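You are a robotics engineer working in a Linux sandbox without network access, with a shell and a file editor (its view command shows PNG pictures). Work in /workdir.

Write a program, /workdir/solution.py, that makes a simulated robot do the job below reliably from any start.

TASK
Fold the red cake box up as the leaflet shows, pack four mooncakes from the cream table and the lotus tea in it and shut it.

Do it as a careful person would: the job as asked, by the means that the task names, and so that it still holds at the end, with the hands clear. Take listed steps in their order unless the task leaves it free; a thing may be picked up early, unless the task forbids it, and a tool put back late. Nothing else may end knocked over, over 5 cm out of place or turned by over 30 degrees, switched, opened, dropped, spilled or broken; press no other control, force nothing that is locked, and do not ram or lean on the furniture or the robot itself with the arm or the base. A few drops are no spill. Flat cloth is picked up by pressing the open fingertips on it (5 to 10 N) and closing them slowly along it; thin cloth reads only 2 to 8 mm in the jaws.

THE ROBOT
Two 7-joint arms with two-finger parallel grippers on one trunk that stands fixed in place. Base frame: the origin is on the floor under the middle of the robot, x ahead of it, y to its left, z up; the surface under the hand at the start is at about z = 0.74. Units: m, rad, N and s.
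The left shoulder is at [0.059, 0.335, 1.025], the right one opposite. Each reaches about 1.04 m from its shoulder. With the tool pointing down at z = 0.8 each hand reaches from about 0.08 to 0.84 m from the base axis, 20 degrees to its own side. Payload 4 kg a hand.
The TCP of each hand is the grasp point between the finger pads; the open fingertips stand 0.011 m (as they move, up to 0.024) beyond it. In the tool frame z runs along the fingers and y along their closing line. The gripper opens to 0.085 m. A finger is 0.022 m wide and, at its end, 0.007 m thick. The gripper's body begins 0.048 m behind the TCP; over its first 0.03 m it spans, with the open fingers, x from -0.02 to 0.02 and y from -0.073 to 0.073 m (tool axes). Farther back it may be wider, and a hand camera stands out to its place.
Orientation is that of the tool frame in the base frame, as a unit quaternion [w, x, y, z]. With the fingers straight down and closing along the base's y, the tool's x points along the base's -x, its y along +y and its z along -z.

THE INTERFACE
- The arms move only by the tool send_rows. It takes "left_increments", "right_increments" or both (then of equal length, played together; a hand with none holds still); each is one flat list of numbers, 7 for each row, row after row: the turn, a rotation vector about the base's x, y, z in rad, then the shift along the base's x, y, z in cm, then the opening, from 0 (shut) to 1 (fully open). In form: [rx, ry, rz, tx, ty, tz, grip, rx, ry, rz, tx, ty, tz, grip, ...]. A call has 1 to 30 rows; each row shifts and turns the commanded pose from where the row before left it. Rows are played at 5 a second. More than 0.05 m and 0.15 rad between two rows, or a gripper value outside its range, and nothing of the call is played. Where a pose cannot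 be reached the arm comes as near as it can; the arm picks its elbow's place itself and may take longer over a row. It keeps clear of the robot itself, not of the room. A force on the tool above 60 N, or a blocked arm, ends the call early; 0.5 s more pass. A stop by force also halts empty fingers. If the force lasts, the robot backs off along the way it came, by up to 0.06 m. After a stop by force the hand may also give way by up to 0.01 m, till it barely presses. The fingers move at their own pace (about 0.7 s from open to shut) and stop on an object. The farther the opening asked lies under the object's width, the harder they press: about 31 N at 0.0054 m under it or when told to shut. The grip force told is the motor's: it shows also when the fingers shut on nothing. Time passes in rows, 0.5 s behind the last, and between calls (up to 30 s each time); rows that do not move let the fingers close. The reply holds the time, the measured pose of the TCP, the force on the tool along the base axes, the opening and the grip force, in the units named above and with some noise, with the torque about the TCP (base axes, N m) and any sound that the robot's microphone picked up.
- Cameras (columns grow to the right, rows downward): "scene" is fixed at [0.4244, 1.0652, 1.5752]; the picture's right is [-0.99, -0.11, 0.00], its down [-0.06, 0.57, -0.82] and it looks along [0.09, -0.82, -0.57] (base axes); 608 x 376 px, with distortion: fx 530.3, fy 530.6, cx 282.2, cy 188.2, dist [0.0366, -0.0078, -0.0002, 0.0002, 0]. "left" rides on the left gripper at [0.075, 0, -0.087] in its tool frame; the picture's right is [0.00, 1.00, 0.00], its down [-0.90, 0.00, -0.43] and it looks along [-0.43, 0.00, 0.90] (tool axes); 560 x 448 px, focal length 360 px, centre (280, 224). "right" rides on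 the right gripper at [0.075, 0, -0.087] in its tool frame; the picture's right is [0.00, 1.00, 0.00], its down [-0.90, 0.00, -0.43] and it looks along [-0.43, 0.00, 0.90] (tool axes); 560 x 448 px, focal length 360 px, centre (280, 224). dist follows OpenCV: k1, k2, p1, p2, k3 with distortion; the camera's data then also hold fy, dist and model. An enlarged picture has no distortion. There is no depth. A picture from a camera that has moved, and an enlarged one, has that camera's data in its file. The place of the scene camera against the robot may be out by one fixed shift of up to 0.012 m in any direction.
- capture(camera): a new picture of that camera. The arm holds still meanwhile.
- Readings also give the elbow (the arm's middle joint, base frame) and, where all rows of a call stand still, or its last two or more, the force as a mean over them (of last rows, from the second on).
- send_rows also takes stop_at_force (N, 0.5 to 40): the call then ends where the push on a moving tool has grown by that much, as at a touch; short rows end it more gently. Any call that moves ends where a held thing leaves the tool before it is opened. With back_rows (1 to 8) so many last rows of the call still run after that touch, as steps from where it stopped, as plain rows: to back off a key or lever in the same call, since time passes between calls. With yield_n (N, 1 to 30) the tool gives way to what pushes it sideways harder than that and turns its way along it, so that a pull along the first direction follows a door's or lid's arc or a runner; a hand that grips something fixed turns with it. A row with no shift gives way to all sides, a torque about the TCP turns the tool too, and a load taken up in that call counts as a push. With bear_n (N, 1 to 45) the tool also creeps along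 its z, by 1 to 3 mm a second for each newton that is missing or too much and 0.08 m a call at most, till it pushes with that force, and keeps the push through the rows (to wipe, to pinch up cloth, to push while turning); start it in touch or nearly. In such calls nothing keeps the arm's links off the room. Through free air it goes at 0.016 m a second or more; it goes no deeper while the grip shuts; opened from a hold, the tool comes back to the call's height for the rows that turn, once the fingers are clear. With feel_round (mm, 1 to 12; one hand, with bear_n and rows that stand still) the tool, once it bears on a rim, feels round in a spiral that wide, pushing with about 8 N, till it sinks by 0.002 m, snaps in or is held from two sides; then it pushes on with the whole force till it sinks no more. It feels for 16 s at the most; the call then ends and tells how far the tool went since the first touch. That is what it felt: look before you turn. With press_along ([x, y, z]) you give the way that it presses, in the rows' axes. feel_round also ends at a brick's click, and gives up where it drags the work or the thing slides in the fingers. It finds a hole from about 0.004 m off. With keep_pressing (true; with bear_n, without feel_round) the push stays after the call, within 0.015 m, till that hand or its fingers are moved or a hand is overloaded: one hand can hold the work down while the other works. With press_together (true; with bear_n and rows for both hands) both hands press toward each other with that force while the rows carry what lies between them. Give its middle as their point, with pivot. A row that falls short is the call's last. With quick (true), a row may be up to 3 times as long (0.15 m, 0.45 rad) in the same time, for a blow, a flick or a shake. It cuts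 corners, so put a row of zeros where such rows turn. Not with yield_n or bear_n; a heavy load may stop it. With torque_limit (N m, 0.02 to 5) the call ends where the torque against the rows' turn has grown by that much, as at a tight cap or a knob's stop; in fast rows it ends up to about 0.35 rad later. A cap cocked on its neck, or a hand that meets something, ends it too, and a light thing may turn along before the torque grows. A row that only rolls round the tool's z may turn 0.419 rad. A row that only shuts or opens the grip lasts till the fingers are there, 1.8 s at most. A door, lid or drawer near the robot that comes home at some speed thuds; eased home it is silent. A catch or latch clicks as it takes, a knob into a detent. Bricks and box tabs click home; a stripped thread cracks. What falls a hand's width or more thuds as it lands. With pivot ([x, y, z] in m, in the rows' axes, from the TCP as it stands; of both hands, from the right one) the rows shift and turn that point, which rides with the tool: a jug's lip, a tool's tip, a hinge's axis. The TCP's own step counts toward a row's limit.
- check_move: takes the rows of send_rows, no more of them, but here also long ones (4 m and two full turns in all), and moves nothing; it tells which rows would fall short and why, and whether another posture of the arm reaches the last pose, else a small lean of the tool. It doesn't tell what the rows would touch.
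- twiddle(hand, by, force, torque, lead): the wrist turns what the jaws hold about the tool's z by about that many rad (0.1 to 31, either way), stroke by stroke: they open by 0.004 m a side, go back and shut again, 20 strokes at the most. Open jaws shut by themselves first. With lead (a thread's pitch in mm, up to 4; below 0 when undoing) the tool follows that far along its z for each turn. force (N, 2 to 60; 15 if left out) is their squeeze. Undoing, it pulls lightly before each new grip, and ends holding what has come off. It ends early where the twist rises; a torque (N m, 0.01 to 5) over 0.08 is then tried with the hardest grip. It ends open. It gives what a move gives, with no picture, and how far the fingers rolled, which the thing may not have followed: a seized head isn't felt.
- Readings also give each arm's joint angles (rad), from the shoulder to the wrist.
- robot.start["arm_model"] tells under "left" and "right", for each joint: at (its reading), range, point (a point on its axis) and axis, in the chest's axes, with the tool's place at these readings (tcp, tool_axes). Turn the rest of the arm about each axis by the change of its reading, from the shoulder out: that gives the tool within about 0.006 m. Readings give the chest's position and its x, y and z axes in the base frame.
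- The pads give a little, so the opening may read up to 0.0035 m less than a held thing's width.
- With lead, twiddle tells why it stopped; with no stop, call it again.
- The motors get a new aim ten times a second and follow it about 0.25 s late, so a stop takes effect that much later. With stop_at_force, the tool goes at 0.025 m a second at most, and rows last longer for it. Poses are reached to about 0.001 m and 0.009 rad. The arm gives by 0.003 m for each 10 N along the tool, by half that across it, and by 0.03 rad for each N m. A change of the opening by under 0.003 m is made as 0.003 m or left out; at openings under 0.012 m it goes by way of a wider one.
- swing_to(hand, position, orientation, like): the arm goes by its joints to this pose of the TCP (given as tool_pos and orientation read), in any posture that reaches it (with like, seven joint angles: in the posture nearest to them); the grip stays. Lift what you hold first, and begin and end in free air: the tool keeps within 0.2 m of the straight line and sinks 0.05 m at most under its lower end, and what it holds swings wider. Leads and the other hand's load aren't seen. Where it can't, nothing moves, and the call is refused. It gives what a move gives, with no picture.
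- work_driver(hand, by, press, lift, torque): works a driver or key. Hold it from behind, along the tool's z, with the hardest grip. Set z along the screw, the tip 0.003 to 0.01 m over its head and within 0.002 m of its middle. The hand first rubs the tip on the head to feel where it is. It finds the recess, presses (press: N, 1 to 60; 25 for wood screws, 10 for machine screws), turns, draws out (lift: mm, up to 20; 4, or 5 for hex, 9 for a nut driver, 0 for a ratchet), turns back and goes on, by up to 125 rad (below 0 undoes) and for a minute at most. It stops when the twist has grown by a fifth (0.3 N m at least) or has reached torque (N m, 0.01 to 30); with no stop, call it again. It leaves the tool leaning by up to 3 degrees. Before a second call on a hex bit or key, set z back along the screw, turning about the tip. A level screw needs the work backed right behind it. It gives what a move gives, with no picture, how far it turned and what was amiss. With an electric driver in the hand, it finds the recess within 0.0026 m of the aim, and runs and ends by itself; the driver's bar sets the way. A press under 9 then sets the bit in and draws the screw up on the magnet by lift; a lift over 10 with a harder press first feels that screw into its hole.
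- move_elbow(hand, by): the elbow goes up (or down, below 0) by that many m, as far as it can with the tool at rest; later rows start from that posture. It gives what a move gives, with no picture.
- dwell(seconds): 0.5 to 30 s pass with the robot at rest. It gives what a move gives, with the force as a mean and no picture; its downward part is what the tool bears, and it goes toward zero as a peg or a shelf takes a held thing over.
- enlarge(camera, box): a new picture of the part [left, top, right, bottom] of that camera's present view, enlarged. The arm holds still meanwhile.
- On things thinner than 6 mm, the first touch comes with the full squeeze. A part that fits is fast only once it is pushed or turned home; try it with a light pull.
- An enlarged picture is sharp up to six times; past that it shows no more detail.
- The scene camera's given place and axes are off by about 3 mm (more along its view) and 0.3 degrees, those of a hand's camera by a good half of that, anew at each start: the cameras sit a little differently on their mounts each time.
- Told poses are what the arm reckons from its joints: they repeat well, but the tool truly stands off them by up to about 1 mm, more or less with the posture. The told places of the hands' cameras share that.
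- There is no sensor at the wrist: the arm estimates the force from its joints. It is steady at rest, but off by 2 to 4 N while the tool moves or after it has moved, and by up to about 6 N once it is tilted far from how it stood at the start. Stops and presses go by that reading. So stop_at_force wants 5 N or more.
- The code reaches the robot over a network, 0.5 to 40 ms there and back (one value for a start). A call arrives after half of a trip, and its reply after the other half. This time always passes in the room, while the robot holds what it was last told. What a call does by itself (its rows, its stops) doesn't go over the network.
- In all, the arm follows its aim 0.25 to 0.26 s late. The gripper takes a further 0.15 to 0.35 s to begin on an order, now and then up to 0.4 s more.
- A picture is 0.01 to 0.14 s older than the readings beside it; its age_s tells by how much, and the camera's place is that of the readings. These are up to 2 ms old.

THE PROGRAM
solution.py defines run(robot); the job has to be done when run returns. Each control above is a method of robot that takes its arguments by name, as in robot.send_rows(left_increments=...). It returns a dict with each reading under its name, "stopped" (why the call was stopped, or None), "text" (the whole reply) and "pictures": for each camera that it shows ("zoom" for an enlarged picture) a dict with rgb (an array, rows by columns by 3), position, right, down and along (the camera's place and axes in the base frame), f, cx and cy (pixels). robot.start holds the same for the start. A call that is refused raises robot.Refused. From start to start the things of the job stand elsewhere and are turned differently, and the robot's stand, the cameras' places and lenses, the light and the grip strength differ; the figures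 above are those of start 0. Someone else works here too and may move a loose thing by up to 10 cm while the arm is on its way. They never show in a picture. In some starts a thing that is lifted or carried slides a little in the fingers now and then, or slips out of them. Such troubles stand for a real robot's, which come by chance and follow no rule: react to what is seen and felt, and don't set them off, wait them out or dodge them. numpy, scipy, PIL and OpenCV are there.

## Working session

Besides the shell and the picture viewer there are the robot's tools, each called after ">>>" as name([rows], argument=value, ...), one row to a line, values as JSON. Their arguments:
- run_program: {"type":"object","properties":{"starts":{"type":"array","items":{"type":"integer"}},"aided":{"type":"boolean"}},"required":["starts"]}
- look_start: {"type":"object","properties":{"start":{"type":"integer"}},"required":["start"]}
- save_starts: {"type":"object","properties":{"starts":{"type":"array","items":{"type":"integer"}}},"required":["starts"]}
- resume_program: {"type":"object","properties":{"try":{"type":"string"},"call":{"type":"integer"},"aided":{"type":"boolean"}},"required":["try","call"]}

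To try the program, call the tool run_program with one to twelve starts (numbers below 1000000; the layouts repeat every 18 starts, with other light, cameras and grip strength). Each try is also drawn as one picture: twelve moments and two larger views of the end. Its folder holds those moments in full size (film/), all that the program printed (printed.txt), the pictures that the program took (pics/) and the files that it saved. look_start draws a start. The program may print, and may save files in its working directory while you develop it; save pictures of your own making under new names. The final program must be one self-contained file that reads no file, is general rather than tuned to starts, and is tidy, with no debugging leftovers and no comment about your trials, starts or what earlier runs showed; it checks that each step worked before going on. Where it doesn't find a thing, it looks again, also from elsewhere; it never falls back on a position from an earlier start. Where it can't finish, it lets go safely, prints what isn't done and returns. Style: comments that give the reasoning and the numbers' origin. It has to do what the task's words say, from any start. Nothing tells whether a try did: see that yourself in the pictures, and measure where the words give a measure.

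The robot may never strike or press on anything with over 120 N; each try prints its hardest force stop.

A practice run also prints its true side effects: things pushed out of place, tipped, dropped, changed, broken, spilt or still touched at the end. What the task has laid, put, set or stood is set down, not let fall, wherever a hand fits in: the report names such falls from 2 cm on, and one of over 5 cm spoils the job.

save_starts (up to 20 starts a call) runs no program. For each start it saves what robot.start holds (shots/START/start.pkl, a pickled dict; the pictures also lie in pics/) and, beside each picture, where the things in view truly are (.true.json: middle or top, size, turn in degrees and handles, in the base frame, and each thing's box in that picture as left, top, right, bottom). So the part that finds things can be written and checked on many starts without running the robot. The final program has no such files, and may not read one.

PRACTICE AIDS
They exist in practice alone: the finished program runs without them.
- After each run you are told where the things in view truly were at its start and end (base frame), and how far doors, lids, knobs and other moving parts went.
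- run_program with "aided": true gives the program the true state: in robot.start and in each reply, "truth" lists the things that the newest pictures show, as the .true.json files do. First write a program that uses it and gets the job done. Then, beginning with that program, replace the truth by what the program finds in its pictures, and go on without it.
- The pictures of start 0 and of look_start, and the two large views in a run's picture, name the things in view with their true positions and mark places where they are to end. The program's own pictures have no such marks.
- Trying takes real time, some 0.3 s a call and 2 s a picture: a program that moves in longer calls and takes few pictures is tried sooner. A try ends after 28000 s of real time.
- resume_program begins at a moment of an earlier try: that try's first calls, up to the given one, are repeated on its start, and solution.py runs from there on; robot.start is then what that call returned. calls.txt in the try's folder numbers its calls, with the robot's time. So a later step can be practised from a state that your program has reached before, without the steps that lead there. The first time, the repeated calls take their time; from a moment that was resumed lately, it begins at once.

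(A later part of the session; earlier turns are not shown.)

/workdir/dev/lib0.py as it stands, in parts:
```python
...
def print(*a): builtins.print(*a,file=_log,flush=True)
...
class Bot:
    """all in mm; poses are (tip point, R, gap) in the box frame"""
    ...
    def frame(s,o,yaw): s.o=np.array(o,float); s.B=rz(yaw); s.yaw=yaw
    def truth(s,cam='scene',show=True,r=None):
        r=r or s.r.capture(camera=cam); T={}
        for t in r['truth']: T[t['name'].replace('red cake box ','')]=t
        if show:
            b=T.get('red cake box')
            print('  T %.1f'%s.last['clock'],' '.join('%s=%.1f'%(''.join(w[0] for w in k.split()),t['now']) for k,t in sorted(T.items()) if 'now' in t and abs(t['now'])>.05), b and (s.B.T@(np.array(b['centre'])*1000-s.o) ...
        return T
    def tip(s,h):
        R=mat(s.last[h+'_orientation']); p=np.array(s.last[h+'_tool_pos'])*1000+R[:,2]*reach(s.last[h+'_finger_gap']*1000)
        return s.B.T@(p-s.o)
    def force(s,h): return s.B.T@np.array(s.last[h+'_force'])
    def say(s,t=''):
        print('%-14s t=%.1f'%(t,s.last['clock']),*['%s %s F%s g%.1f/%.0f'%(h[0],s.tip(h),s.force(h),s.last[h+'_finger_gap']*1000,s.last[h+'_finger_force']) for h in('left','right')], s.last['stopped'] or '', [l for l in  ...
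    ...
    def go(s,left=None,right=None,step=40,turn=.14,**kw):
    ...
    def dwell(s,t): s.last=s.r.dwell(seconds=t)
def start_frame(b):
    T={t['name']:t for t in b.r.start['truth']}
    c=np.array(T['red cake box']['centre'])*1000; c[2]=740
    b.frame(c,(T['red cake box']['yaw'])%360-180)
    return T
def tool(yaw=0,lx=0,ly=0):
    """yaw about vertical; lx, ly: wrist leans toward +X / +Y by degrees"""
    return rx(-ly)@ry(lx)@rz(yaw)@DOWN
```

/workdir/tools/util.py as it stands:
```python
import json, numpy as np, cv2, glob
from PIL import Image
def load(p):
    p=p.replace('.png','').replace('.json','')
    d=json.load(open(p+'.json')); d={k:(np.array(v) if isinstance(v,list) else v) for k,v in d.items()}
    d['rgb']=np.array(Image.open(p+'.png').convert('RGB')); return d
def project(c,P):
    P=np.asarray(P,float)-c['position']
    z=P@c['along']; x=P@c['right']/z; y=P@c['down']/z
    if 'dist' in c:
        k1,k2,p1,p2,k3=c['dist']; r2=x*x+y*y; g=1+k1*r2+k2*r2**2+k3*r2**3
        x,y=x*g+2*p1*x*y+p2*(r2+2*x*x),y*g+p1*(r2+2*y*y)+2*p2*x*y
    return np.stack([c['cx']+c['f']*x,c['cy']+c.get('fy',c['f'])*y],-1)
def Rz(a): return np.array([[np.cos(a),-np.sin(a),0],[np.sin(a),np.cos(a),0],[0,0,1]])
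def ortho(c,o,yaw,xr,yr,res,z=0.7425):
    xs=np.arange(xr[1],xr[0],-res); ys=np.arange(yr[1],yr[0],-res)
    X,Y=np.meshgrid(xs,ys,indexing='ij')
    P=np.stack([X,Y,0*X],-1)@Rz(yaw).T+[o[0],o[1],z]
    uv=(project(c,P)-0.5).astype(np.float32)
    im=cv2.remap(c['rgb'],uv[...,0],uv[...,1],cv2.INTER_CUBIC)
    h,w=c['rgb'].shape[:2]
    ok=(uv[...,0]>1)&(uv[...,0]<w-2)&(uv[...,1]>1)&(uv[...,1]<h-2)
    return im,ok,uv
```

```bash
cd /workdir; d=$(ls -d runs/* | tail -1); cat $d/log.txt
```

```text
press          t=4.5 l [  0.8 -60.7   3.6] F[-3.7  2.5 10.9] g0.0/23 r [  64.1 -229.4  243.1] F[-0.3 -0.1 -0.7] g85.2/0  
drag           t=6.8 l [-30.9 -61.2   3.7] F[ 2.7 -0.3  7.2] g0.0/23 r [  64.2 -229.5  243. ] F[-0.2 -0.1 -0.7] g85.2/0  
  T 6.8  (array([-29.,  -1.,   1.]), 178.0, 0)
hold           t=10.5 l [-20.2  69.    3.1] F[-4.9  2.2 23.2] g0.0/23 r [  92.9 -228.4  243.2] F[-0.2 -0.3 -0.9] g85.2/0  
under          t=16.4 l [-20.1  68.9   3.1] F[-4.6  1.9 23.2] g0.0/23 r [-161.3  -40.5  -12.9] F[-1.   0.5 -1.6] g0.0/20  
up             t=17.6 l [-19.1  68.6   3.1] F[-3.8  1.6 22.4] g0.0/22 r [-159.2  -40.6  -12. ] F[-4.3 -0.2 -3.4] g0.0/21  
  T 17.6 rs=2.1 (array([-1., -0.,  1.]), 178.0, 0)
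up             t=18.7 l [-18.9  68.5   3. ] F[-3.5  1.5 22.3] g0.0/23 r [-158.8  -40.9   -7.2] F[-4.2 -1.1 -5.8] g0.0/21  
  T 18.7 rs=7.5 (array([0., 0., 2.]), 178.0, 0)
up             t=19.8 l [-18.7  68.5   3.2] F[-3.4  1.4 22.6] g0.0/23 r [-157.8  -41.1   -2. ] F[-4.4 -1.  -6.8] g0.0/21  
  T 19.8 bw=-1.0 fw=0.7 lfe=0.6 rs=12.0 (array([0., 0., 3.]), 178.0, 1)
up             t=21.1 l [-17.4  68.5   3.5] F[-2.   1.2 22.4] g0.0/23 r [-155.8  -41.4    2.9] F[-5.7 -0.3 -7. ] g0.0/21  
  T 21.1 bw=-1.4 fw=2.1 lfe=2.0 rfe=1.1 rs=14.5 (array([1., 0., 5.]), 179.0, 2)
up             t=22.8 l [-15.3  68.5   3.3] F[ 0.1  1.  20.7] g0.0/22 r [-147.9  -40.9   11.7] F[-6.1 -1.9 -3.3] g0.0/21  
  T 22.8 bw=-1.3 fw=1.1 lfe=1.3 rfe=1.4 rs=29.4 (array([4. , 0.1, 3. ]), 179.0, 1)
up             t=24.5 l [-15.1  68.4   3.1] F[ 0.4  0.7 19.9] g0.0/23 r [-137.5  -39.5   18.9] F[-7.1  0.7 -0.6] g0.0/22  
  T 24.5 fw=1.1 lfe=1.3 rfe=1.4 rs=47.0 (array([5. , 0.2, 2. ]), 179.0, 0)
up             t=26.2 l [-15.1  68.2   3.1] F[ 0.6  0.4 20.1] g0.0/22 r [-127.3  -39.6   22.2] F[-5.8  1.  -3.6] g0.0/21  
  T 26.2 bw=-0.1 fw=1.1 lfe=1.3 rfe=1.4 rs=59.8 (array([5. , 0.2, 2. ]), 180.0, 0)
up             t=27.9 l [-14.3  68.    3.1] F[ 1.1  0.2 19.4] g0.0/23 r [-117.3  -41.2   24.4] F[-5.5 -0.7 -1.6] g0.0/21  
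  T 27.9 fw=1.0 lfe=1.2 rfe=1.4 rs=71.8 (array([7. , 0.2, 2. ]), -179.0, 0)
back           t=29.9 l [-14.4  68.    3.1] F[ 1.   0.2 19.6] g0.0/23 r [-159.5  -40.5    5. ] F[ 1.5  0.3 -0.6] g0.0/25  
  T 29.9 fw=1.0 lfe=1.2 rfe=1.4 rs=33.7 (array([7. , 0.2, 1. ]), -179.0, 0)
push           t=32.6 l [-13.8  68.6   3.1] F[ 1.9  0.9 18.8] g0.0/22 r [-107.9  -42.7   18.9] F[-8.2 -2.5  0.1] g0.0/21  
  T 32.6 fw=0.9 lfe=1.2 rfe=1.4 rs=72.6 (array([12.9,  2.5,  1. ]), -176.0, 0)
back           t=34.3 l [-13.9  68.5   3.1] F[ 1.6  1.  19.4] g0.0/23 r [-149.5  -40.6   19.5] F[1.7 1.8 0.2] g0.0/24  
  T 34.3 fw=0.9 lfe=1.2 rfe=1.4 rs=35.6 (array([12.9,  2.5,  1. ]), -176.0, 0)
push           t=36.8 l [-13.5  69.1   3.2] F[ 2.   2.1 19.1] g0.0/22 r [-96.7 -42.6  19.2] F[-6.2 -1.9 -1.3] g0.0/21  
  T 36.8 fw=0.8 lfe=1.1 rfe=1.4 rs=78.5 (array([18.8,  5.7,  2. ]), -173.0, 0)
back           t=38.7 l [-13.6  69.1   3.1] F[ 1.9  2.2 19.4] g0.0/23 r [-149.8  -40.    20. ] F[1.5 1.4 0. ] g0.0/25  
  T 38.7 fw=0.8 lfe=1.1 rfe=1.4 rs=38.3 (array([18.8,  5.7,  1. ]), -173.0, 0)
push           t=41.4 l [-13.4  69.4   3.1] F[ 1.9  2.3 19.1] g0.0/23 r [-87.4 -41.9  19.2] F[-7.8 -2.3 -1.2] g0.0/25  
  T 41.4 fw=0.7 lfe=1.1 rfe=1.3 rs=80.3 (array([25.7,  8.9,  1. ]), -169.0, 0)
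back           t=43.8 l [-13.4  69.4   3. ] F[ 1.8  2.3 19.5] g0.0/22 r [-149.3  -40.    19.6] F[ 1.8  1.  -0.6] g0.0/25  
  T 43.8 fw=0.7 lfe=1.1 rfe=1.3 rs=40.3 (array([25.7,  8.9,  1. ]), -169.0, 0)
  T 49.2 fw=0.7 lfe=1.0 rfe=1.3 rs=40.3 (array([24.7,  8.9,  1. ]), -169.0, 0)
  T 79.8 fw=0.7 lfe=1.0 rfe=1.3 rs=40.3 (array([24.7,  8.9,  1. ]), -169.0, 0)
```

```bash
cd /workdir; sed -n '20,32p' runs/013_start0/calls.txt; cat > dev/e1.py <<'EOF'
def reframe(b):
    T=b.truth(); c=np.array(T['red cake box']['centre'])*1000; c[2]=740; b.frame(c,T['red cake box']['yaw']%360-180)
def run(robot):
    b=Bot(robot); reframe(b); b.gap={'left':0,'right':0}
    RL=tool(0,20,10)
    b.go(left=[([-20,70,30],tool(0,0,25),0),([50,0,30],RL,0),([50,0,8],RL,0)]); b.go(left=[([45,0,-12],RL,0)],step=3); b.say('hold')
    def P(a,r=38,lean=30):
        R=tool(0,-lean,0); o=R@np.array([-11,0,0]); a=np.radians(a)
        p=np.array([-106.5-r*np.cos(a)-1.5*np.sin(a),0,1.5+r*np.sin(a)-1.5*np.cos(a)])
        return (p-o,R,0)
    b.go(right=[P(15,42)])
    a0=15
    for a in (70,95,115,135,155,170):
        b.go(right=[P(x,lean=30 if x<60 else 20) for x in range(a0,a+1,5)],step=5); b.say('push'); b.truth('right')
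        a0=a-70 if a>90 else 20
        b.go(right=[P(x,lean=30 if x<60 else 20) for x in range(a,a0-1,-10)],step=8); b.say('back'); b.truth('right')
    b.dwell(30); b.truth('right')
EOF
cat dev/lib0.py dev/e1.py > solution.py
```

```text
20 22.8 s send_rows
21 22.8 s capture
22 24.5 s send_rows
23 24.5 s capture
24 26.2 s send_rows
25 26.2 s capture
26 27.9 s send_rows
27 27.9 s capture
28 29.9 s send_rows
29 29.9 s capture
30 32.6 s send_rows
31 32.6 s capture
32 34.3 s send_rows
```

>>> resume_program(try="013_start0", call=28, aided=true)

```text
start 0: the program ran to its end; ended at 104 s after 30 calls; force stops 0; side effects: cake box is still touched; cake box right side is still touched; picture: runs/014_start0/film.png
truly, at the start (base frame, m): red cake box middle [0.47, -0.036, 0.741], turned 178.0 degrees; mooncake middle [0.672, -0.312, 0.753], turned 13.0 degrees; red cake box inside top [0.47, -0.038, 0.743], turned 178.0 degrees; mooncake middle [0.484, -0.451, 0.753], turned -40.0 degrees; mooncake middle [0.463, 0.234, 0.753], turned -55.0 degrees; mooncake middle [0.596, 0.363, 0.753], turned -36.0 degrees; lotus tea middle [0.708, -0.171, 0.754], turned -85.0 degrees; red cake box left lid wing middle [0.583, -0.26, 0.741], turned to 0.0 degrees (shut 90.0, open 0.0); red cake box lid middle [0.462, -0.252, 0.741], turned to 0.0 degrees (shut 90.0, open 0.0); red cake box lid flap middle [0.458, -0.353, 0.741], turned to 0.0 degrees (shut 90.0, open 0.0); red cake box back wall middle [0.466, -0.147, 0.741], turned to -0.0 degrees (shut 90.0, open 0.0); red cake box left back ear middle [0.597, -0.151, 0.741], turned to 0.0 degrees (shut 90.0, open 0.0); red cake box inner wall middle [0.477, 0.129, 0.741], turned to -0.0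 degrees (shut 90.0, open 0.0); red cake box wall top middle [0.476, 0.102, 0.741], turned to -0.0 degrees (shut 90.0, open 0.0); red cake box front wall middle [0.475, 0.075, 0.741], turned to -0.0 degrees (shut 90.0, open 0.0); red cake box right lid wing middle [0.342, -0.251, 0.741], turned to 0.0 degrees (shut 90.0, open 0.0)
truly, at the end (base frame, m): red cake box middle [0.448, -0.038, 0.741], turned -178.0 degrees; mooncake middle [0.672, -0.312, 0.753], turned 13.0 degrees; red cake box inside top [0.448, -0.039, 0.743], turned -178.0 degrees; mooncake middle [0.484, -0.451, 0.753], turned -40.0 degrees; mooncake middle [0.463, 0.234, 0.753], turned -55.0 degrees; mooncake middle [0.596, 0.363, 0.753], turned -36.0 degrees; lotus tea middle [0.708, -0.171, 0.754], turned -85.0 degrees; red cake box right side middle [0.346, -0.041, 0.765], turned to 99.2 degrees (shut 90.0, open 0.0); red cake box left side middle [0.579, -0.034, 0.742], turned to 0.0 degrees (shut 90.0, open 0.0); red cake box right front ear middle [0.327, 0.067, 0.768], turned to -33.3 degrees (shut 90.0, open 0.0); red cake box right back ear middle [0.334, -0.147, 0.768], turned to -33.3 degrees (shut 90.0, open 0.0); red cake box front wall middle [0.445, 0.073, 0.742], turned to 0.0 degrees (shut 90.0, open 0.0); red cake box back wall middle [0.451, -0.148, 0.741], turned to 0.0 degrees (shut 90.0, open 0.0); red cake box left front ear middle [0.576, 0.078, 0.742], turned to 1.2 degrees (shut 90.0, open 0.0); red cake box left back ear middle [0.582, -0.144, 0.742], turned to 0.0 degrees (shut 90.0, open 0.0); red cake box wall top middle [0.444, 0.1, 0.742], turned to -0.0 degrees (shut 90.0, open 0.0)
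truly, parts that move: red cake box left lid wing turns from 90 (shut) to 0 (open) degrees: 0 at the start, 0 to 0 on the way, 0 at the end; red cake box lid turns from 90 (shut) to 0 (open) degrees: 0 at the start, 0 to 0 on the way, 0 at the end; red cake box lid flap turns from 90 (shut) to 0 (open) degrees: 0 at the start, 0 to 0 on the way, 0 at the end; red cake box back wall turns from 90 (shut) to 0 (open) degrees: -0 at the start, -1.4 to -0 on the way, 0 at the end; red cake box left back ear turns from 90 (shut) to 0 (open) degrees: 0 at the start, 0 to 0 on the way, 0 at the end; red cake box inner wall turns from 90 (shut) to 0 (open) degrees: -0 at the start, -0 to -0 on the way, -0 at the end; red cake box wall top turns from 90 (shut) to 0 (open) degrees: -0 at the start, -0 to -0 on the way, -0 at the end; red cake box front wall turns from 90 (shut) to 0 (open) degrees: -0 at the start, -0 to 2.1 on the way, 0 at the end
```

```bash
cd /workdir; d=$(ls -d runs/* | tail -1); echo $d; cat $d/log.txt
```

```text
runs/014_start0
  T 29.9 fw=1.0 lfe=1.2 rfe=1.4 rs=33.7 (array([448., -36., 741.]), -179.0, 0)
hold           t=33.7 l [44.   1.1  5.8] F[-5.8  9.3 46.3] g0.0/21 r [-168.6  -32.     4.9] F[ 0.7 -1.1 -1.1] g0.0/25  
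push           t=37.6 l [44.1  0.9  5.7] F[-5.4  8.9 45.9] g0.0/21 r [-132.7   -0.3   32.5] F[-4.5 -0.2 -2.5] g0.0/21  
  T 37.6 fw=0.9 lfe=1.2 rfe=1.3 rs=69.6 (array([-1.,  1.,  1.]), -179.0, 0)
back           t=40.4 l [44.3  0.8  5.6] F[-5.3  8.6 46.1] g0.0/22 r [-151.3    0.2    7.9] F[ 0.5  0.2 -0.3] g0.0/25  
  T 40.4 fw=0.9 lfe=1.2 rfe=1.3 rs=35.0 (array([-1.,  1.,  1.]), -179.0, 0)
push           t=44.4 l [44.5  0.5  5.8] F[-6.1  7.7 45.8] g0.0/20 r [-115.9   -0.7   35.3] F[-5.7  0.3 -1.2] g0.0/20  
  T 44.4 fw=0.9 lfe=1.2 rfe=1.3 rs=94.7 (array([-1.,  0.,  1.]), -179.0, 0)
back           t=46.8 l [44.6  0.3  5.8] F[-5.   7.7 45.6] g0.0/21 r [-151.    -0.1   10.6] F[1.5 0.9 1.2] g0.0/25  
  T 46.8 fw=0.9 lfe=1.2 rfe=1.3 rs=46.4 (array([-1.,  0.,  1.]), -179.0, 0)
push           t=51.4 l [44.7  0.1  5.8] F[-4.7  7.2 44.8] g0.0/22 r [-102.7    0.4   32.7] F[-6.1  0.4  0.9] g0.0/21  
  T 51.4 fw=0.6 lfe=1.2 rfe=1.1 rs=115.0 (array([-1.,  0.,  1.]), -179.0, 0)
back           t=53.9 l [44.8 -0.   5.8] F[-4.9  7.6 45.2] g0.0/21 r [-143.9   -0.    21.4] F[ 2.1  0.9 -1.1] g0.0/25  
  T 53.9 fw=0.6 lfe=1.2 rfe=1.1 rs=57.0 (array([-1.,  0.,  1.]), -179.0, 0)
push           t=58.4 l [44.9 -0.2  5.8] F[-4.7  7.4 45.1] g0.0/21 r [-92.1   1.1  25.8] F[-4.6  0.8  1.4] g0.0/21  
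  T 58.4 lfe=1.2 rs=133.5 (array([-1.,  0.,  1.]), -179.0, 0)
back           t=60.5 l [44.9 -0.3  5.7] F[-4.5  7.2 45.1] g0.0/21 r [-133.4    0.3   31.2] F[ 1.1 -0.3  0.1] g0.0/24  
  T 60.5 lfe=1.2 rs=67.6 (array([-1.,  0.,  1.]), -179.0, 0)
push           t=64.9 l [45.  -0.4  5.7] F[-3.9  6.7 44.5] g0.0/21 r [-86.5   1.7  20.4] F[-9.4 -2.4 12.8] g0.0/21  
  T 64.9 lfe=1.2 rbe=-19.8 rfe=-19.8 rs=144.4 (array([0., 0., 1.]), -179.0, 0)
back           t=67.0 l [45.1 -0.6  5.7] F[-4.1  6.8 44.8] g0.0/21 r [-121.     1.8   34.8] F[0.2 1.8 0. ] g0.0/25  
  T 67.0 lfe=1.2 rbe=-8.5 rfe=-8.5 rs=86.1 (array([-0., -1.,  1.]), -179.0, 0)
push           t=71.1 l [45.2 -0.7  5.6] F[-3.7  6.5 44.5] g0.0/21 r [-82.2   1.6  14.1] F[-10.5  -1.2  18.9] g0.0/21  
  T 71.1 lfe=1.2 rbe=-56.5 rfe=-56.5 rs=155.5 (array([-0., -1.,  1.]), -178.0, 0)
back           t=73.2 l [45.3 -0.8  5.6] F[-3.8  6.3 44.5] g0.0/21 r [-111.6    1.1   34.8] F[ 0.4  0.6 -1.6] g0.0/24  
  T 73.2 lfe=1.2 rbe=-33.4 rfe=-33.3 rs=99.8 (array([-0., -1.,  1.]), -178.0, 0)
  T 103.7 lfe=1.2 rbe=-33.3 rfe=-33.3 rs=99.2 (array([-0., -2.,  1.]), -178.0, 0)
```

```bash
cd /workdir; cat > dev/e1.py <<'EOF'
def reframe(b):
    T=b.truth(); c=np.array(T['red cake box']['centre'])*1000; c[2]=740; b.frame(c,T['red cake box']['yaw']%360-180)
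def run(robot):
    b=Bot(robot); reframe(b); b.gap={'left':0,'right':0}
    RL=tool(0,20,10)
    b.go(left=[([-20,70,30],tool(0,0,25),0),([50,0,30],RL,0),([50,0,8],RL,0)]); b.go(left=[([45,0,-8],RL,0)],step=3); b.say('hold')
    def P(a,r=38,lean=20):
        R=tool(0,-lean,0); o=R@np.array([-11,0,0]); a=np.radians(a)
        p=np.array([-106.5-r*np.cos(a)-1.5*np.sin(a),0,1.5+r*np.sin(a)-1.5*np.cos(a)])
        return (p-o,R,0)
    b.go(right=[P(15,42)])
    a0=15
    for hold in (0,0,0,5,30,90):
        b.go(right=[P(x) for x in range(a0,131,5)],step=15); b.say('push'); b.truth('right')
        while hold>0: b.dwell(min(30,hold)); hold-=30; b.say('held')
        a0=40
        b.go(right=[P(x) for x in range(130,a0-1,-10)],step=15); b.truth('right')
    b.dwell(30); b.truth('right')
    for a in (70,80,90,100,110,120):
        b.go(right=[P(a)],step=4); b.say('at'); b.truth('right')
EOF
cat dev/lib0.py dev/e1.py > solution.py
```

```text
(no output)
```

>>> resume_program(try="013_start0", call=28, aided=true)

```text
start 0: the program ran to its end; ended at 242 s after 47 calls; force stops 0; side effects: cake box is still touched; cake box right side is still touched; picture: runs/015_start0/film.png
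truly, at the start (base frame, m): red cake box middle [0.47, -0.036, 0.741], turned 178.0 degrees; mooncake middle [0.672, -0.312, 0.753], turned 13.0 degrees; red cake box inside top [0.47, -0.038, 0.743], turned 178.0 degrees; mooncake middle [0.484, -0.451, 0.753], turned -40.0 degrees; mooncake middle [0.463, 0.234, 0.753], turned -55.0 degrees; mooncake middle [0.596, 0.363, 0.753], turned -36.0 degrees; lotus tea middle [0.708, -0.171, 0.754], turned -85.0 degrees; red cake box left lid wing middle [0.583, -0.26, 0.741], turned to 0.0 degrees (shut 90.0, open 0.0); red cake box lid middle [0.462, -0.252, 0.741], turned to 0.0 degrees (shut 90.0, open 0.0); red cake box lid flap middle [0.458, -0.353, 0.741], turned to 0.0 degrees (shut 90.0, open 0.0); red cake box back wall middle [0.466, -0.147, 0.741], turned to -0.0 degrees (shut 90.0, open 0.0); red cake box left back ear middle [0.597, -0.151, 0.741], turned to 0.0 degrees (shut 90.0, open 0.0); red cake box inner wall middle [0.477, 0.129, 0.741], turned to -0.0 degrees (shut 90.0, open 0.0); red cake box wall top middle [0.476, 0.102, 0.741], turned to -0.0 degrees (shut 90.0, open 0.0); red cake box front wall middle [0.475, 0.075, 0.741], turned to -0.0 degrees (shut 90.0, open 0.0); red cake box right lid wing middle [0.342, -0.251, 0.741], turned to 0.0 degrees (shut 90.0, open 0.0)
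truly, at the end (base frame, m): red cake box middle [0.449, -0.038, 0.741], turned -179.0 degrees; mooncake middle [0.672, -0.312, 0.753], turned 13.0 degrees; red cake box inside top [0.449, -0.04, 0.743], turned -179.0 degrees; mooncake middle [0.484, -0.451, 0.753], turned -40.0 degrees; mooncake middle [0.463, 0.234, 0.753], turned -55.0 degrees; mooncake middle [0.596, 0.363, 0.753], turned -36.0 degrees; lotus tea middle [0.708, -0.171, 0.754], turned -85.0 degrees; red cake box right side middle [0.353, -0.04, 0.763], turned to 117.7 degrees (shut 90.0, open 0.0); red cake box left side middle [0.579, -0.035, 0.742], turned to 0.0 degrees (shut 90.0, open 0.0); red cake box right front ear middle [0.351, 0.072, 0.763], turned to 0.3 degrees (shut 90.0, open 0.0); red cake box right back ear middle [0.356, -0.151, 0.763], turned to 0.0 degrees (shut 90.0, open 0.0); red cake box front wall middle [0.446, 0.072, 0.742], turned to 0.0 degrees (shut 90.0, open 0.0); red cake box back wall middle [0.451, -0.149, 0.741], turned to 0.0 degrees (shut 90.0, open 0.0); red cake box left front ear middle [0.576, 0.077, 0.742], turned to 1.2 degrees (shut 90.0, open 0.0); red cake box left back ear middle [0.581, -0.146, 0.742], turned to 0.0 degrees (shut 90.0, open 0.0); red cake box wall top middle [0.445, 0.1, 0.742], turned to -0.0 degrees (shut 90.0, open 0.0)
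truly, parts that move: red cake box left lid wing turns from 90 (shut) to 0 (open) degrees: 0 at the start, 0 to 0 on the way, 0 at the end; red cake box lid turns from 90 (shut) to 0 (open) degrees: 0 at the start, 0 to 0 on the way, 0 at the end; red cake box lid flap turns from 90 (shut) to 0 (open) degrees: 0 at the start, 0 to 0 on the way, 0 at the end; red cake box back wall turns from 90 (shut) to 0 (open) degrees: -0 at the start, -0 to -0 on the way, 0 at the end; red cake box left back ear turns from 90 (shut) to 0 (open) degrees: 0 at the start, 0 to 0 on the way, 0 at the end; red cake box inner wall turns from 90 (shut) to 0 (open) degrees: -0 at the start, -0 to -0 on the way, -0 at the end; red cake box wall top turns from 90 (shut) to 0 (open) degrees: -0 at the start, -0 to -0 on the way, -0 at the end; red cake box front wall turns from 90 (shut) to 0 (open) degrees: -0 at the start, -0 to 1 on the way, 0 at the end
```

```bash
cd /workdir; d=$(ls -d runs/* | tail -1); echo $d; cat $d/log.txt | sed -e 's/ l \[.*\] g[0-9./]* r / r /' -e 's/fw=.*rs=/rs=/' -e 's/lfe=.*rs=/rs=/' -e 's/(array.*//'
```

```text
runs/015_start0
  T 29.9 rs=33.7 
hold           t=33.5 r [-168.5  -32.     4.9] F[ 0.8 -1.1 -1.1] g0.0/25  
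push           t=40.1 r [-95.1   0.3  28.7] F[-4.2 -0.7  1.5] g0.0/21  
  T 40.1 rs=128.1 
  T 43.4 rs=64.6 
push           t=47.7 r [-94.    0.7  28.3] F[-4.8 -0.2  2.5] g0.0/20  
  T 47.7 rs=129.5 
  T 50.2 rs=68.4 
push           t=54.6 r [-94.4   1.5  28.4] F[-3.8  1.1  1.5] g0.0/20  
  T 54.6 rs=128.9 
  T 57.1 rs=70.5 
push           t=61.4 r [-94.4   1.9  28.4] F[-3.8  0.3  2.3] g0.0/21  
  T 61.4 rs=128.5 
held           t=66.9 r [-94.2   1.7  28.3] F[-3.3 -0.1  2.4] g0.0/21  
  T 69.4 rs=75.3 
push           t=73.7 r [-94.    2.4  28.2] F[-4.2  0.8  1.2] g0.0/21  
  T 73.7 rs=128.9 
held           t=104.2 r [-93.5   1.5  28. ] F[-3.4 -0.   1.4] g0.0/22  
  T 106.8 rs=76.4 
push           t=111.1 r [-93.9   2.4  28.2] F[-1.8 -0.3  0.9] g0.0/21  
  T 111.1 rs=128.2 
held           t=141.6 r [-93.8   2.4  28.3] F[-1.2 -0.7  0.8] g0.0/21  
held           t=172.1 r [-93.8   2.4  28.3] F[-1.1 -0.5  1. ] g0.0/21  
held           t=202.6 r [-93.8   2.4  28.4] F[-1.  -0.3  1. ] g0.0/21  
  T 205.1 rs=76.4 
  T 235.6 rs=76.4 
at             t=237.3 r [-130.7    3.1   32.7] F[-1.1  2.2  0.4] g0.0/25  
  T 237.3 rs=76.4 
at             t=238.2 r [-124.8    2.4   34.8] F[-2.1  2.9 -0.9] g0.0/25  
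  T 238.2 rs=79.1 
at             t=239.1 r [-118.7    2.6   35.8] F[-2.7  1.1 -0.9] g0.0/21  
  T 239.1 rs=88.3 
at             t=240.0 r [-111.9    3.2   35.4] F[-2.6  1.4 -0.5] g0.0/21  
  T 240.0 rs=98.7 
at             t=240.9 r [-105.8    3.4   34.2] F[-3.6  3.3  0.5] g0.0/21  
  T 240.9 rs=107.9 
at             t=241.8 r [-99.5   3.1  32. ] F[-3.4  0.8  2.3] g0.0/21  
  T 241.8 rs=117.7 
```

```bash
cd /workdir; cat >> dev/lib0.py <<'EOF'
def reframe(b,show=False):
    T=b.truth(show=show); c=np.array(T['red cake box']['centre'])*1000; c[2]=740
    yaw=T['red cake box']['yaw']%360-180
    b.frame(c,yaw); return T
EOF
cat > dev/e1.py <<'EOF'
def run(robot):
    b=Bot(robot); start_frame(b)
    RL=tool(0,12,12)
    b.go(left=[([40,0,60],RL,0)]); b.go(left=[([40,0,10],RL,0)]); b.go(left=[([40,0,-4],RL,0),([30,0,-11],RL,0)],step=3); b.say('hold')
    def trial(name,R,g,off,push,speed,y=0,down=1.0):
        T=b.truth(show=False); e=(b.B.T@(np.array(T['red cake box']['centre'])*1000-b.o))[0]
        o=R@np.array(off,float)
        def P(x,z): return (np.array([x+e,y,z])-o,R,g)
        b.go(right=[P(-165,40)]); b.go(right=[P(-165,6)]); b.go(right=[P(-165,-3)],step=3)
        z0=b.tip('right')[2]+o[2]; f0=b.force('right')
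        b.go(right=[P(-153.5+push,z0-down)],step=3); f1=b.force('right'); t1=b.tip('right')+o
        r=47
        print(name,'z0 %.1f'%z0,f0,'edge',t1,f1,'L',b.force('left'))
        for zs in ((3,),(6,),(9,12,16)):
            b.go(right=[P(-106.5+push-np.sqrt(r*r-z*z),z+z0) for z in zs],step=speed); print('   ',b.tip('right')+o,b.force('right')); T=b.truth('right')
        b.go(right=[P(-165,20)]); T=b.truth('right')
        if T.get('right side',{}).get('now',0)>2:
            b.go(right=[P(-165,50),P(-135,50),P(-140,20)]); b.go(right=[P(-142,1)],step=5); b.go(right=[P(-142,40)]); b.truth('right')
    trial('narrow lean2',tool(0,-2,0),0,[-11,0,0],12,2)
    R=tool(-90,-5,0); s=-np.sign(R[0,1])
    trial('pad lean5',R,85,[0,s*42.5,0],12,2,y=-60)
EOF
cat dev/lib0.py dev/e1.py > solution.py
```

```text
(no output)
```

>>> run_program(starts=[17], aided=true)

```text
start 17: the program ran to its end; ended at 32 s after 29 calls; force stops 0; side effects: cake box is still touched; picture: runs/016_start17/film.png
truly, at the start (base frame, m): red cake box middle [0.56, 0.101, 0.741], turned 178.0 degrees; mooncake middle [0.732, 0.393, 0.753], turned -93.0 degrees; red cake box inside top [0.56, 0.099, 0.743], turned 178.0 degrees; mooncake middle [0.628, -0.399, 0.753], turned -175.0 degrees; mooncake middle [0.783, -0.306, 0.753], turned 62.0 degrees; mooncake middle [0.44, 0.322, 0.753], turned -67.0 degrees; lotus tea middle [0.77, -0.187, 0.754], turned 34.0 degrees; red cake box front wall middle [0.564, 0.212, 0.741], turned to -0.0 degrees (shut 90.0, open 0.0); red cake box right front ear middle [0.434, 0.218, 0.741], turned to -0.0 degrees (shut 90.0, open 0.0); red cake box wall top middle [0.565, 0.239, 0.741], turned to -0.0 degrees (shut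 90.0, open 0.0); red cake box inner wall middle [0.566, 0.266, 0.741], turned to -0.0 degrees (shut 90.0, open 0.0); red cake box lid flap middle [0.55, -0.216, 0.741], turned to 0.0 degrees (shut 90.0, open 0.0); red cake box right side middle [0.43, 0.105, 0.741], turned to 0.0 degrees (shut 90.0, open 0.0); red cake box lid middle [0.554, -0.115, 0.741], turned to 0.0 degrees (shut 90.0, open 0.0); red cake box right lid wing middle [0.433, -0.114, 0.741], turned to 0.0 degrees (shut 90.0, open 0.0); red cake box left front ear middle [0.695, 0.209, 0.741], turned to -0.0 degrees (shut 90.0, open 0.0)
truly, at the end (base frame, m): red cake box middle [0.562, 0.1, 0.741], turned 179.0 degrees; mooncake middle [0.732, 0.393, 0.753], turned -93.0 degrees; red cake box inside top [0.562, 0.099, 0.743], turned 179.0 degrees; mooncake middle [0.628, -0.399, 0.753], turned -175.0 degrees; mooncake middle [0.783, -0.306, 0.753], turned 62.0 degrees; mooncake middle [0.44, 0.322, 0.753], turned -67.0 degrees; lotus tea middle [0.77, -0.187, 0.754], turned 34.0 degrees; red cake box right back ear middle [0.429, -0.007, 0.742], turned to 0.0 degrees (shut 90.0, open 0.0); red cake box right side middle [0.431, 0.103, 0.742], turned to 0.1 degrees (shut 90.0, open 0.0); red cake box left side middle [0.693, 0.098, 0.742], turned to 0.0 degrees (shut 90.0, open 0.0); red cake box front wall middle [0.564, 0.211, 0.742], turned to 0.0 degrees (shut 90.0, open 0.0); red cake box back wall middle [0.56, -0.01, 0.742], turned to 0.0 degrees (shut 90.0, open 0.0); red cake box left front ear middle [0.695, 0.21, 0.742], turned to 0.0 degrees (shut 90.0, open 0.0); red cake box wall top middle [0.565, 0.239, 0.742], turned to -0.0 degrees (shut 90.0, open 0.0); red cake box left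 back ear middle [0.69, -0.012, 0.742], turned to 0.0 degrees (shut 90.0, open 0.0); red cake box right lid wing middle [0.437, -0.116, 0.742], turned to 0.0 degrees (shut 90.0, open 0.0)
truly, parts that move: red cake box front wall turns from 90 (shut) to 0 (open) degrees: -0 at the start, -0 to -0 on the way, 0 at the end; red cake box right front ear turns from 90 (shut) to 0 (open) degrees: -0 at the start, -0 to -0 on the way, 0 at the end; red cake box wall top turns from 90 (shut) to 0 (open) degrees: -0 at the start, -0 to -0 on the way, -0 at the end; red cake box inner wall turns from 90 (shut) to 0 (open) degrees: -0 at the start, -0 to -0 on the way, -0 at the end; red cake box lid flap turns from 90 (shut) to 0 (open) degrees: 0 at the start, 0 to 0 on the way, 0 at the end; red cake box right side turns from 90 (shut) to 0 (open) degrees: 0 at the start, 0 to 13.8 on the way, 0.1 at the end; red cake box lid turns from 90 (shut) to 0 (open) degrees: 0 at the start, 0 to 0 on the way, 0 at the end; red cake box right lid wing turns from 90 (shut) to 0 (open) degrees: 0 at the start, 0 to 0 on the way, 0 at the end
```

```bash
cd /workdir; d=$(ls -d runs/* | tail -1); echo $d; cat $d/log.txt
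```

```text
runs/016_start17
hold           t=6.9 l [39.7  0.8  4.1] F[ 6.7  1.7 20.7] g0.0/34 r [ -50.1 -318.2  299.3] F[-0.3 -0.  -0.4] g85.3/0  
narrow lean2 z0 0.3 [ 0.3 -1.2  5.4] edge [-153.9    1.3    0. ] [-15.5  -3.6   5.1] L [ 6.7  0.8 20.1]
    [-153.7    1.3    0.4] [-13.6  -1.8  -1.3]
  T 15.6 rs=0.4 (array([1., 0., 1.]), 178.0, 0)
    [-153.3    1.2    3.2] [-13.2  -0.9  -1.5]
  T 16.5 rs=3.8 (array([1., 0., 1.]), 178.0, 0)
    [-139.9    0.3   16.2] [ 1.  -0.9 -0.7]
  T 18.6 rs=0.1 (array([1., 0., 1.]), 178.0, 0)
  T 19.3 rs=0.1 (array([1., 0., 1.]), 178.0, 0)
pad lean5 z0 -0.2 [-0.6 -1.8  5.7] edge [-153.   -59.1   -0.8] [-13.7  -2.9   5.7] L [ 6.1  1.3 20. ]
    [-151.   -60.    -0.3] [-10.9  -2.1  -0.6]
  T 28.1 rs=0.1 (array([2. , 0.1, 1. ]), 179.0, 0)
    [-150.7  -60.7    1.8] [-10.3  -1.6  -1.6]
  T 29.1 rs=2.6 (array([2. , 0.1, 1. ]), 179.0, 0)
    [-148.9  -60.5   11. ] [-11.7  -2.7  -2.8]
  T 31.0 rs=13.8 (array([ 2. , -0.9,  1. ]), 179.0, 0)
  T 31.9 rs=0.1 (array([ 2. , -0.9,  1. ]), 179.0, 0)
```

```bash
cd /workdir; python3 - <<'EOF'
import sys; sys.path.insert(0,'/workdir/tools')
from util import *
tiles=[]
for i in range(18):
    c=load(f'/workdir/shots/{i}/pics/000_scene')
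    T=json.load(open(f'/workdir/shots/{i}/pics/000_scene.true.json'))['things']
    b=[t for t in T if t['name']=='red cake box'][0]; yaw=np.radians(b['yaw']%360-180)
    res=0.0026
    im,ok,uv=ortho(c,b['centre'],yaw,(-0.28,0.40),(-0.58,0.42),res,z=0.74)
    im=im.copy()
    for x in (0.2,0.25): cv2.line(im,(0,int((0.40-x)/res)),(999,int((0.40-x)/res)),(0,0,255),1)
    cv2.putText(im,'%d  %.0f'%(i,np.degrees(yaw)),(3,14),0,0.5,(255,255,0),2)
    tiles.append(im)
    R=Rz(-yaw)
    print(i,[tuple(int(v) for v in (R@(np.array(t['centre'])-b['centre']))[:2]*1000) for t in T if 'box' not in t['name']])
tiles+= [tiles[0]*0]*2
Image.fromarray(np.vstack([np.hstack(tiles[k*5:k*5+5]) for k in range(4)])).save('/workdir/view/a.png')
EOF
```

```text
0 [(211, -268), (28, -414), (-16, 269), (111, 403), (242, -126)]
1 [(-193, 265), (241, -335), (-260, 191), (357, -207), (242, -131)]
2 [(123, -411), (215, -323), (-104, 295), (-209, 160), (406, -344)]
3 [(-33, -443), (187, 235), (89, 312), (-152, -362), (146, -347)]
4 [(-270, 140), (372, -104), (246, -170), (-31, 270), (410, -226)]
5 [(-38, -409), (-38, 329), (94, 275), (107, -390), (190, -294)]
6 [(-36, -452), (-70, 284), (296, -462), (-183, 260), (190, -175)]
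7 [(-133, 268), (250, -387), (11, 277), (71, -398), (226, -236)]
8 [(-91, 328), (376, -275), (301, -335), (-226, 155), (296, -166)]
9 [(453, -207), (-5, 283), (-224, 201), (115, -388), (225, -72)]
10 [(175, 220), (-71, 348), (24, -362), (-31, -468), (202, -352)]
11 [(-3, -453), (-109, 254), (181, -387), (45, 239), (218, -507)]
12 [(-98, -396), (-80, 301), (-215, -410), (-159, 327), (-17, -434)]
13 [(116, -372), (-285, 307), (-8, 280), (287, -217), (192, -185)]
14 [(215, -234), (-29, 285), (164, -461), (-150, 266), (355, -332)]
15 [(175, -364), (-68, 296), (61, 332), (12, -403), (252, -165)]
16 [(195, -279), (-82, 320), (177, -395), (41, 287), (271, -209)]
17 [(161, 297), (85, -497), (237, -398), (-127, 216), (219, -280)]
```

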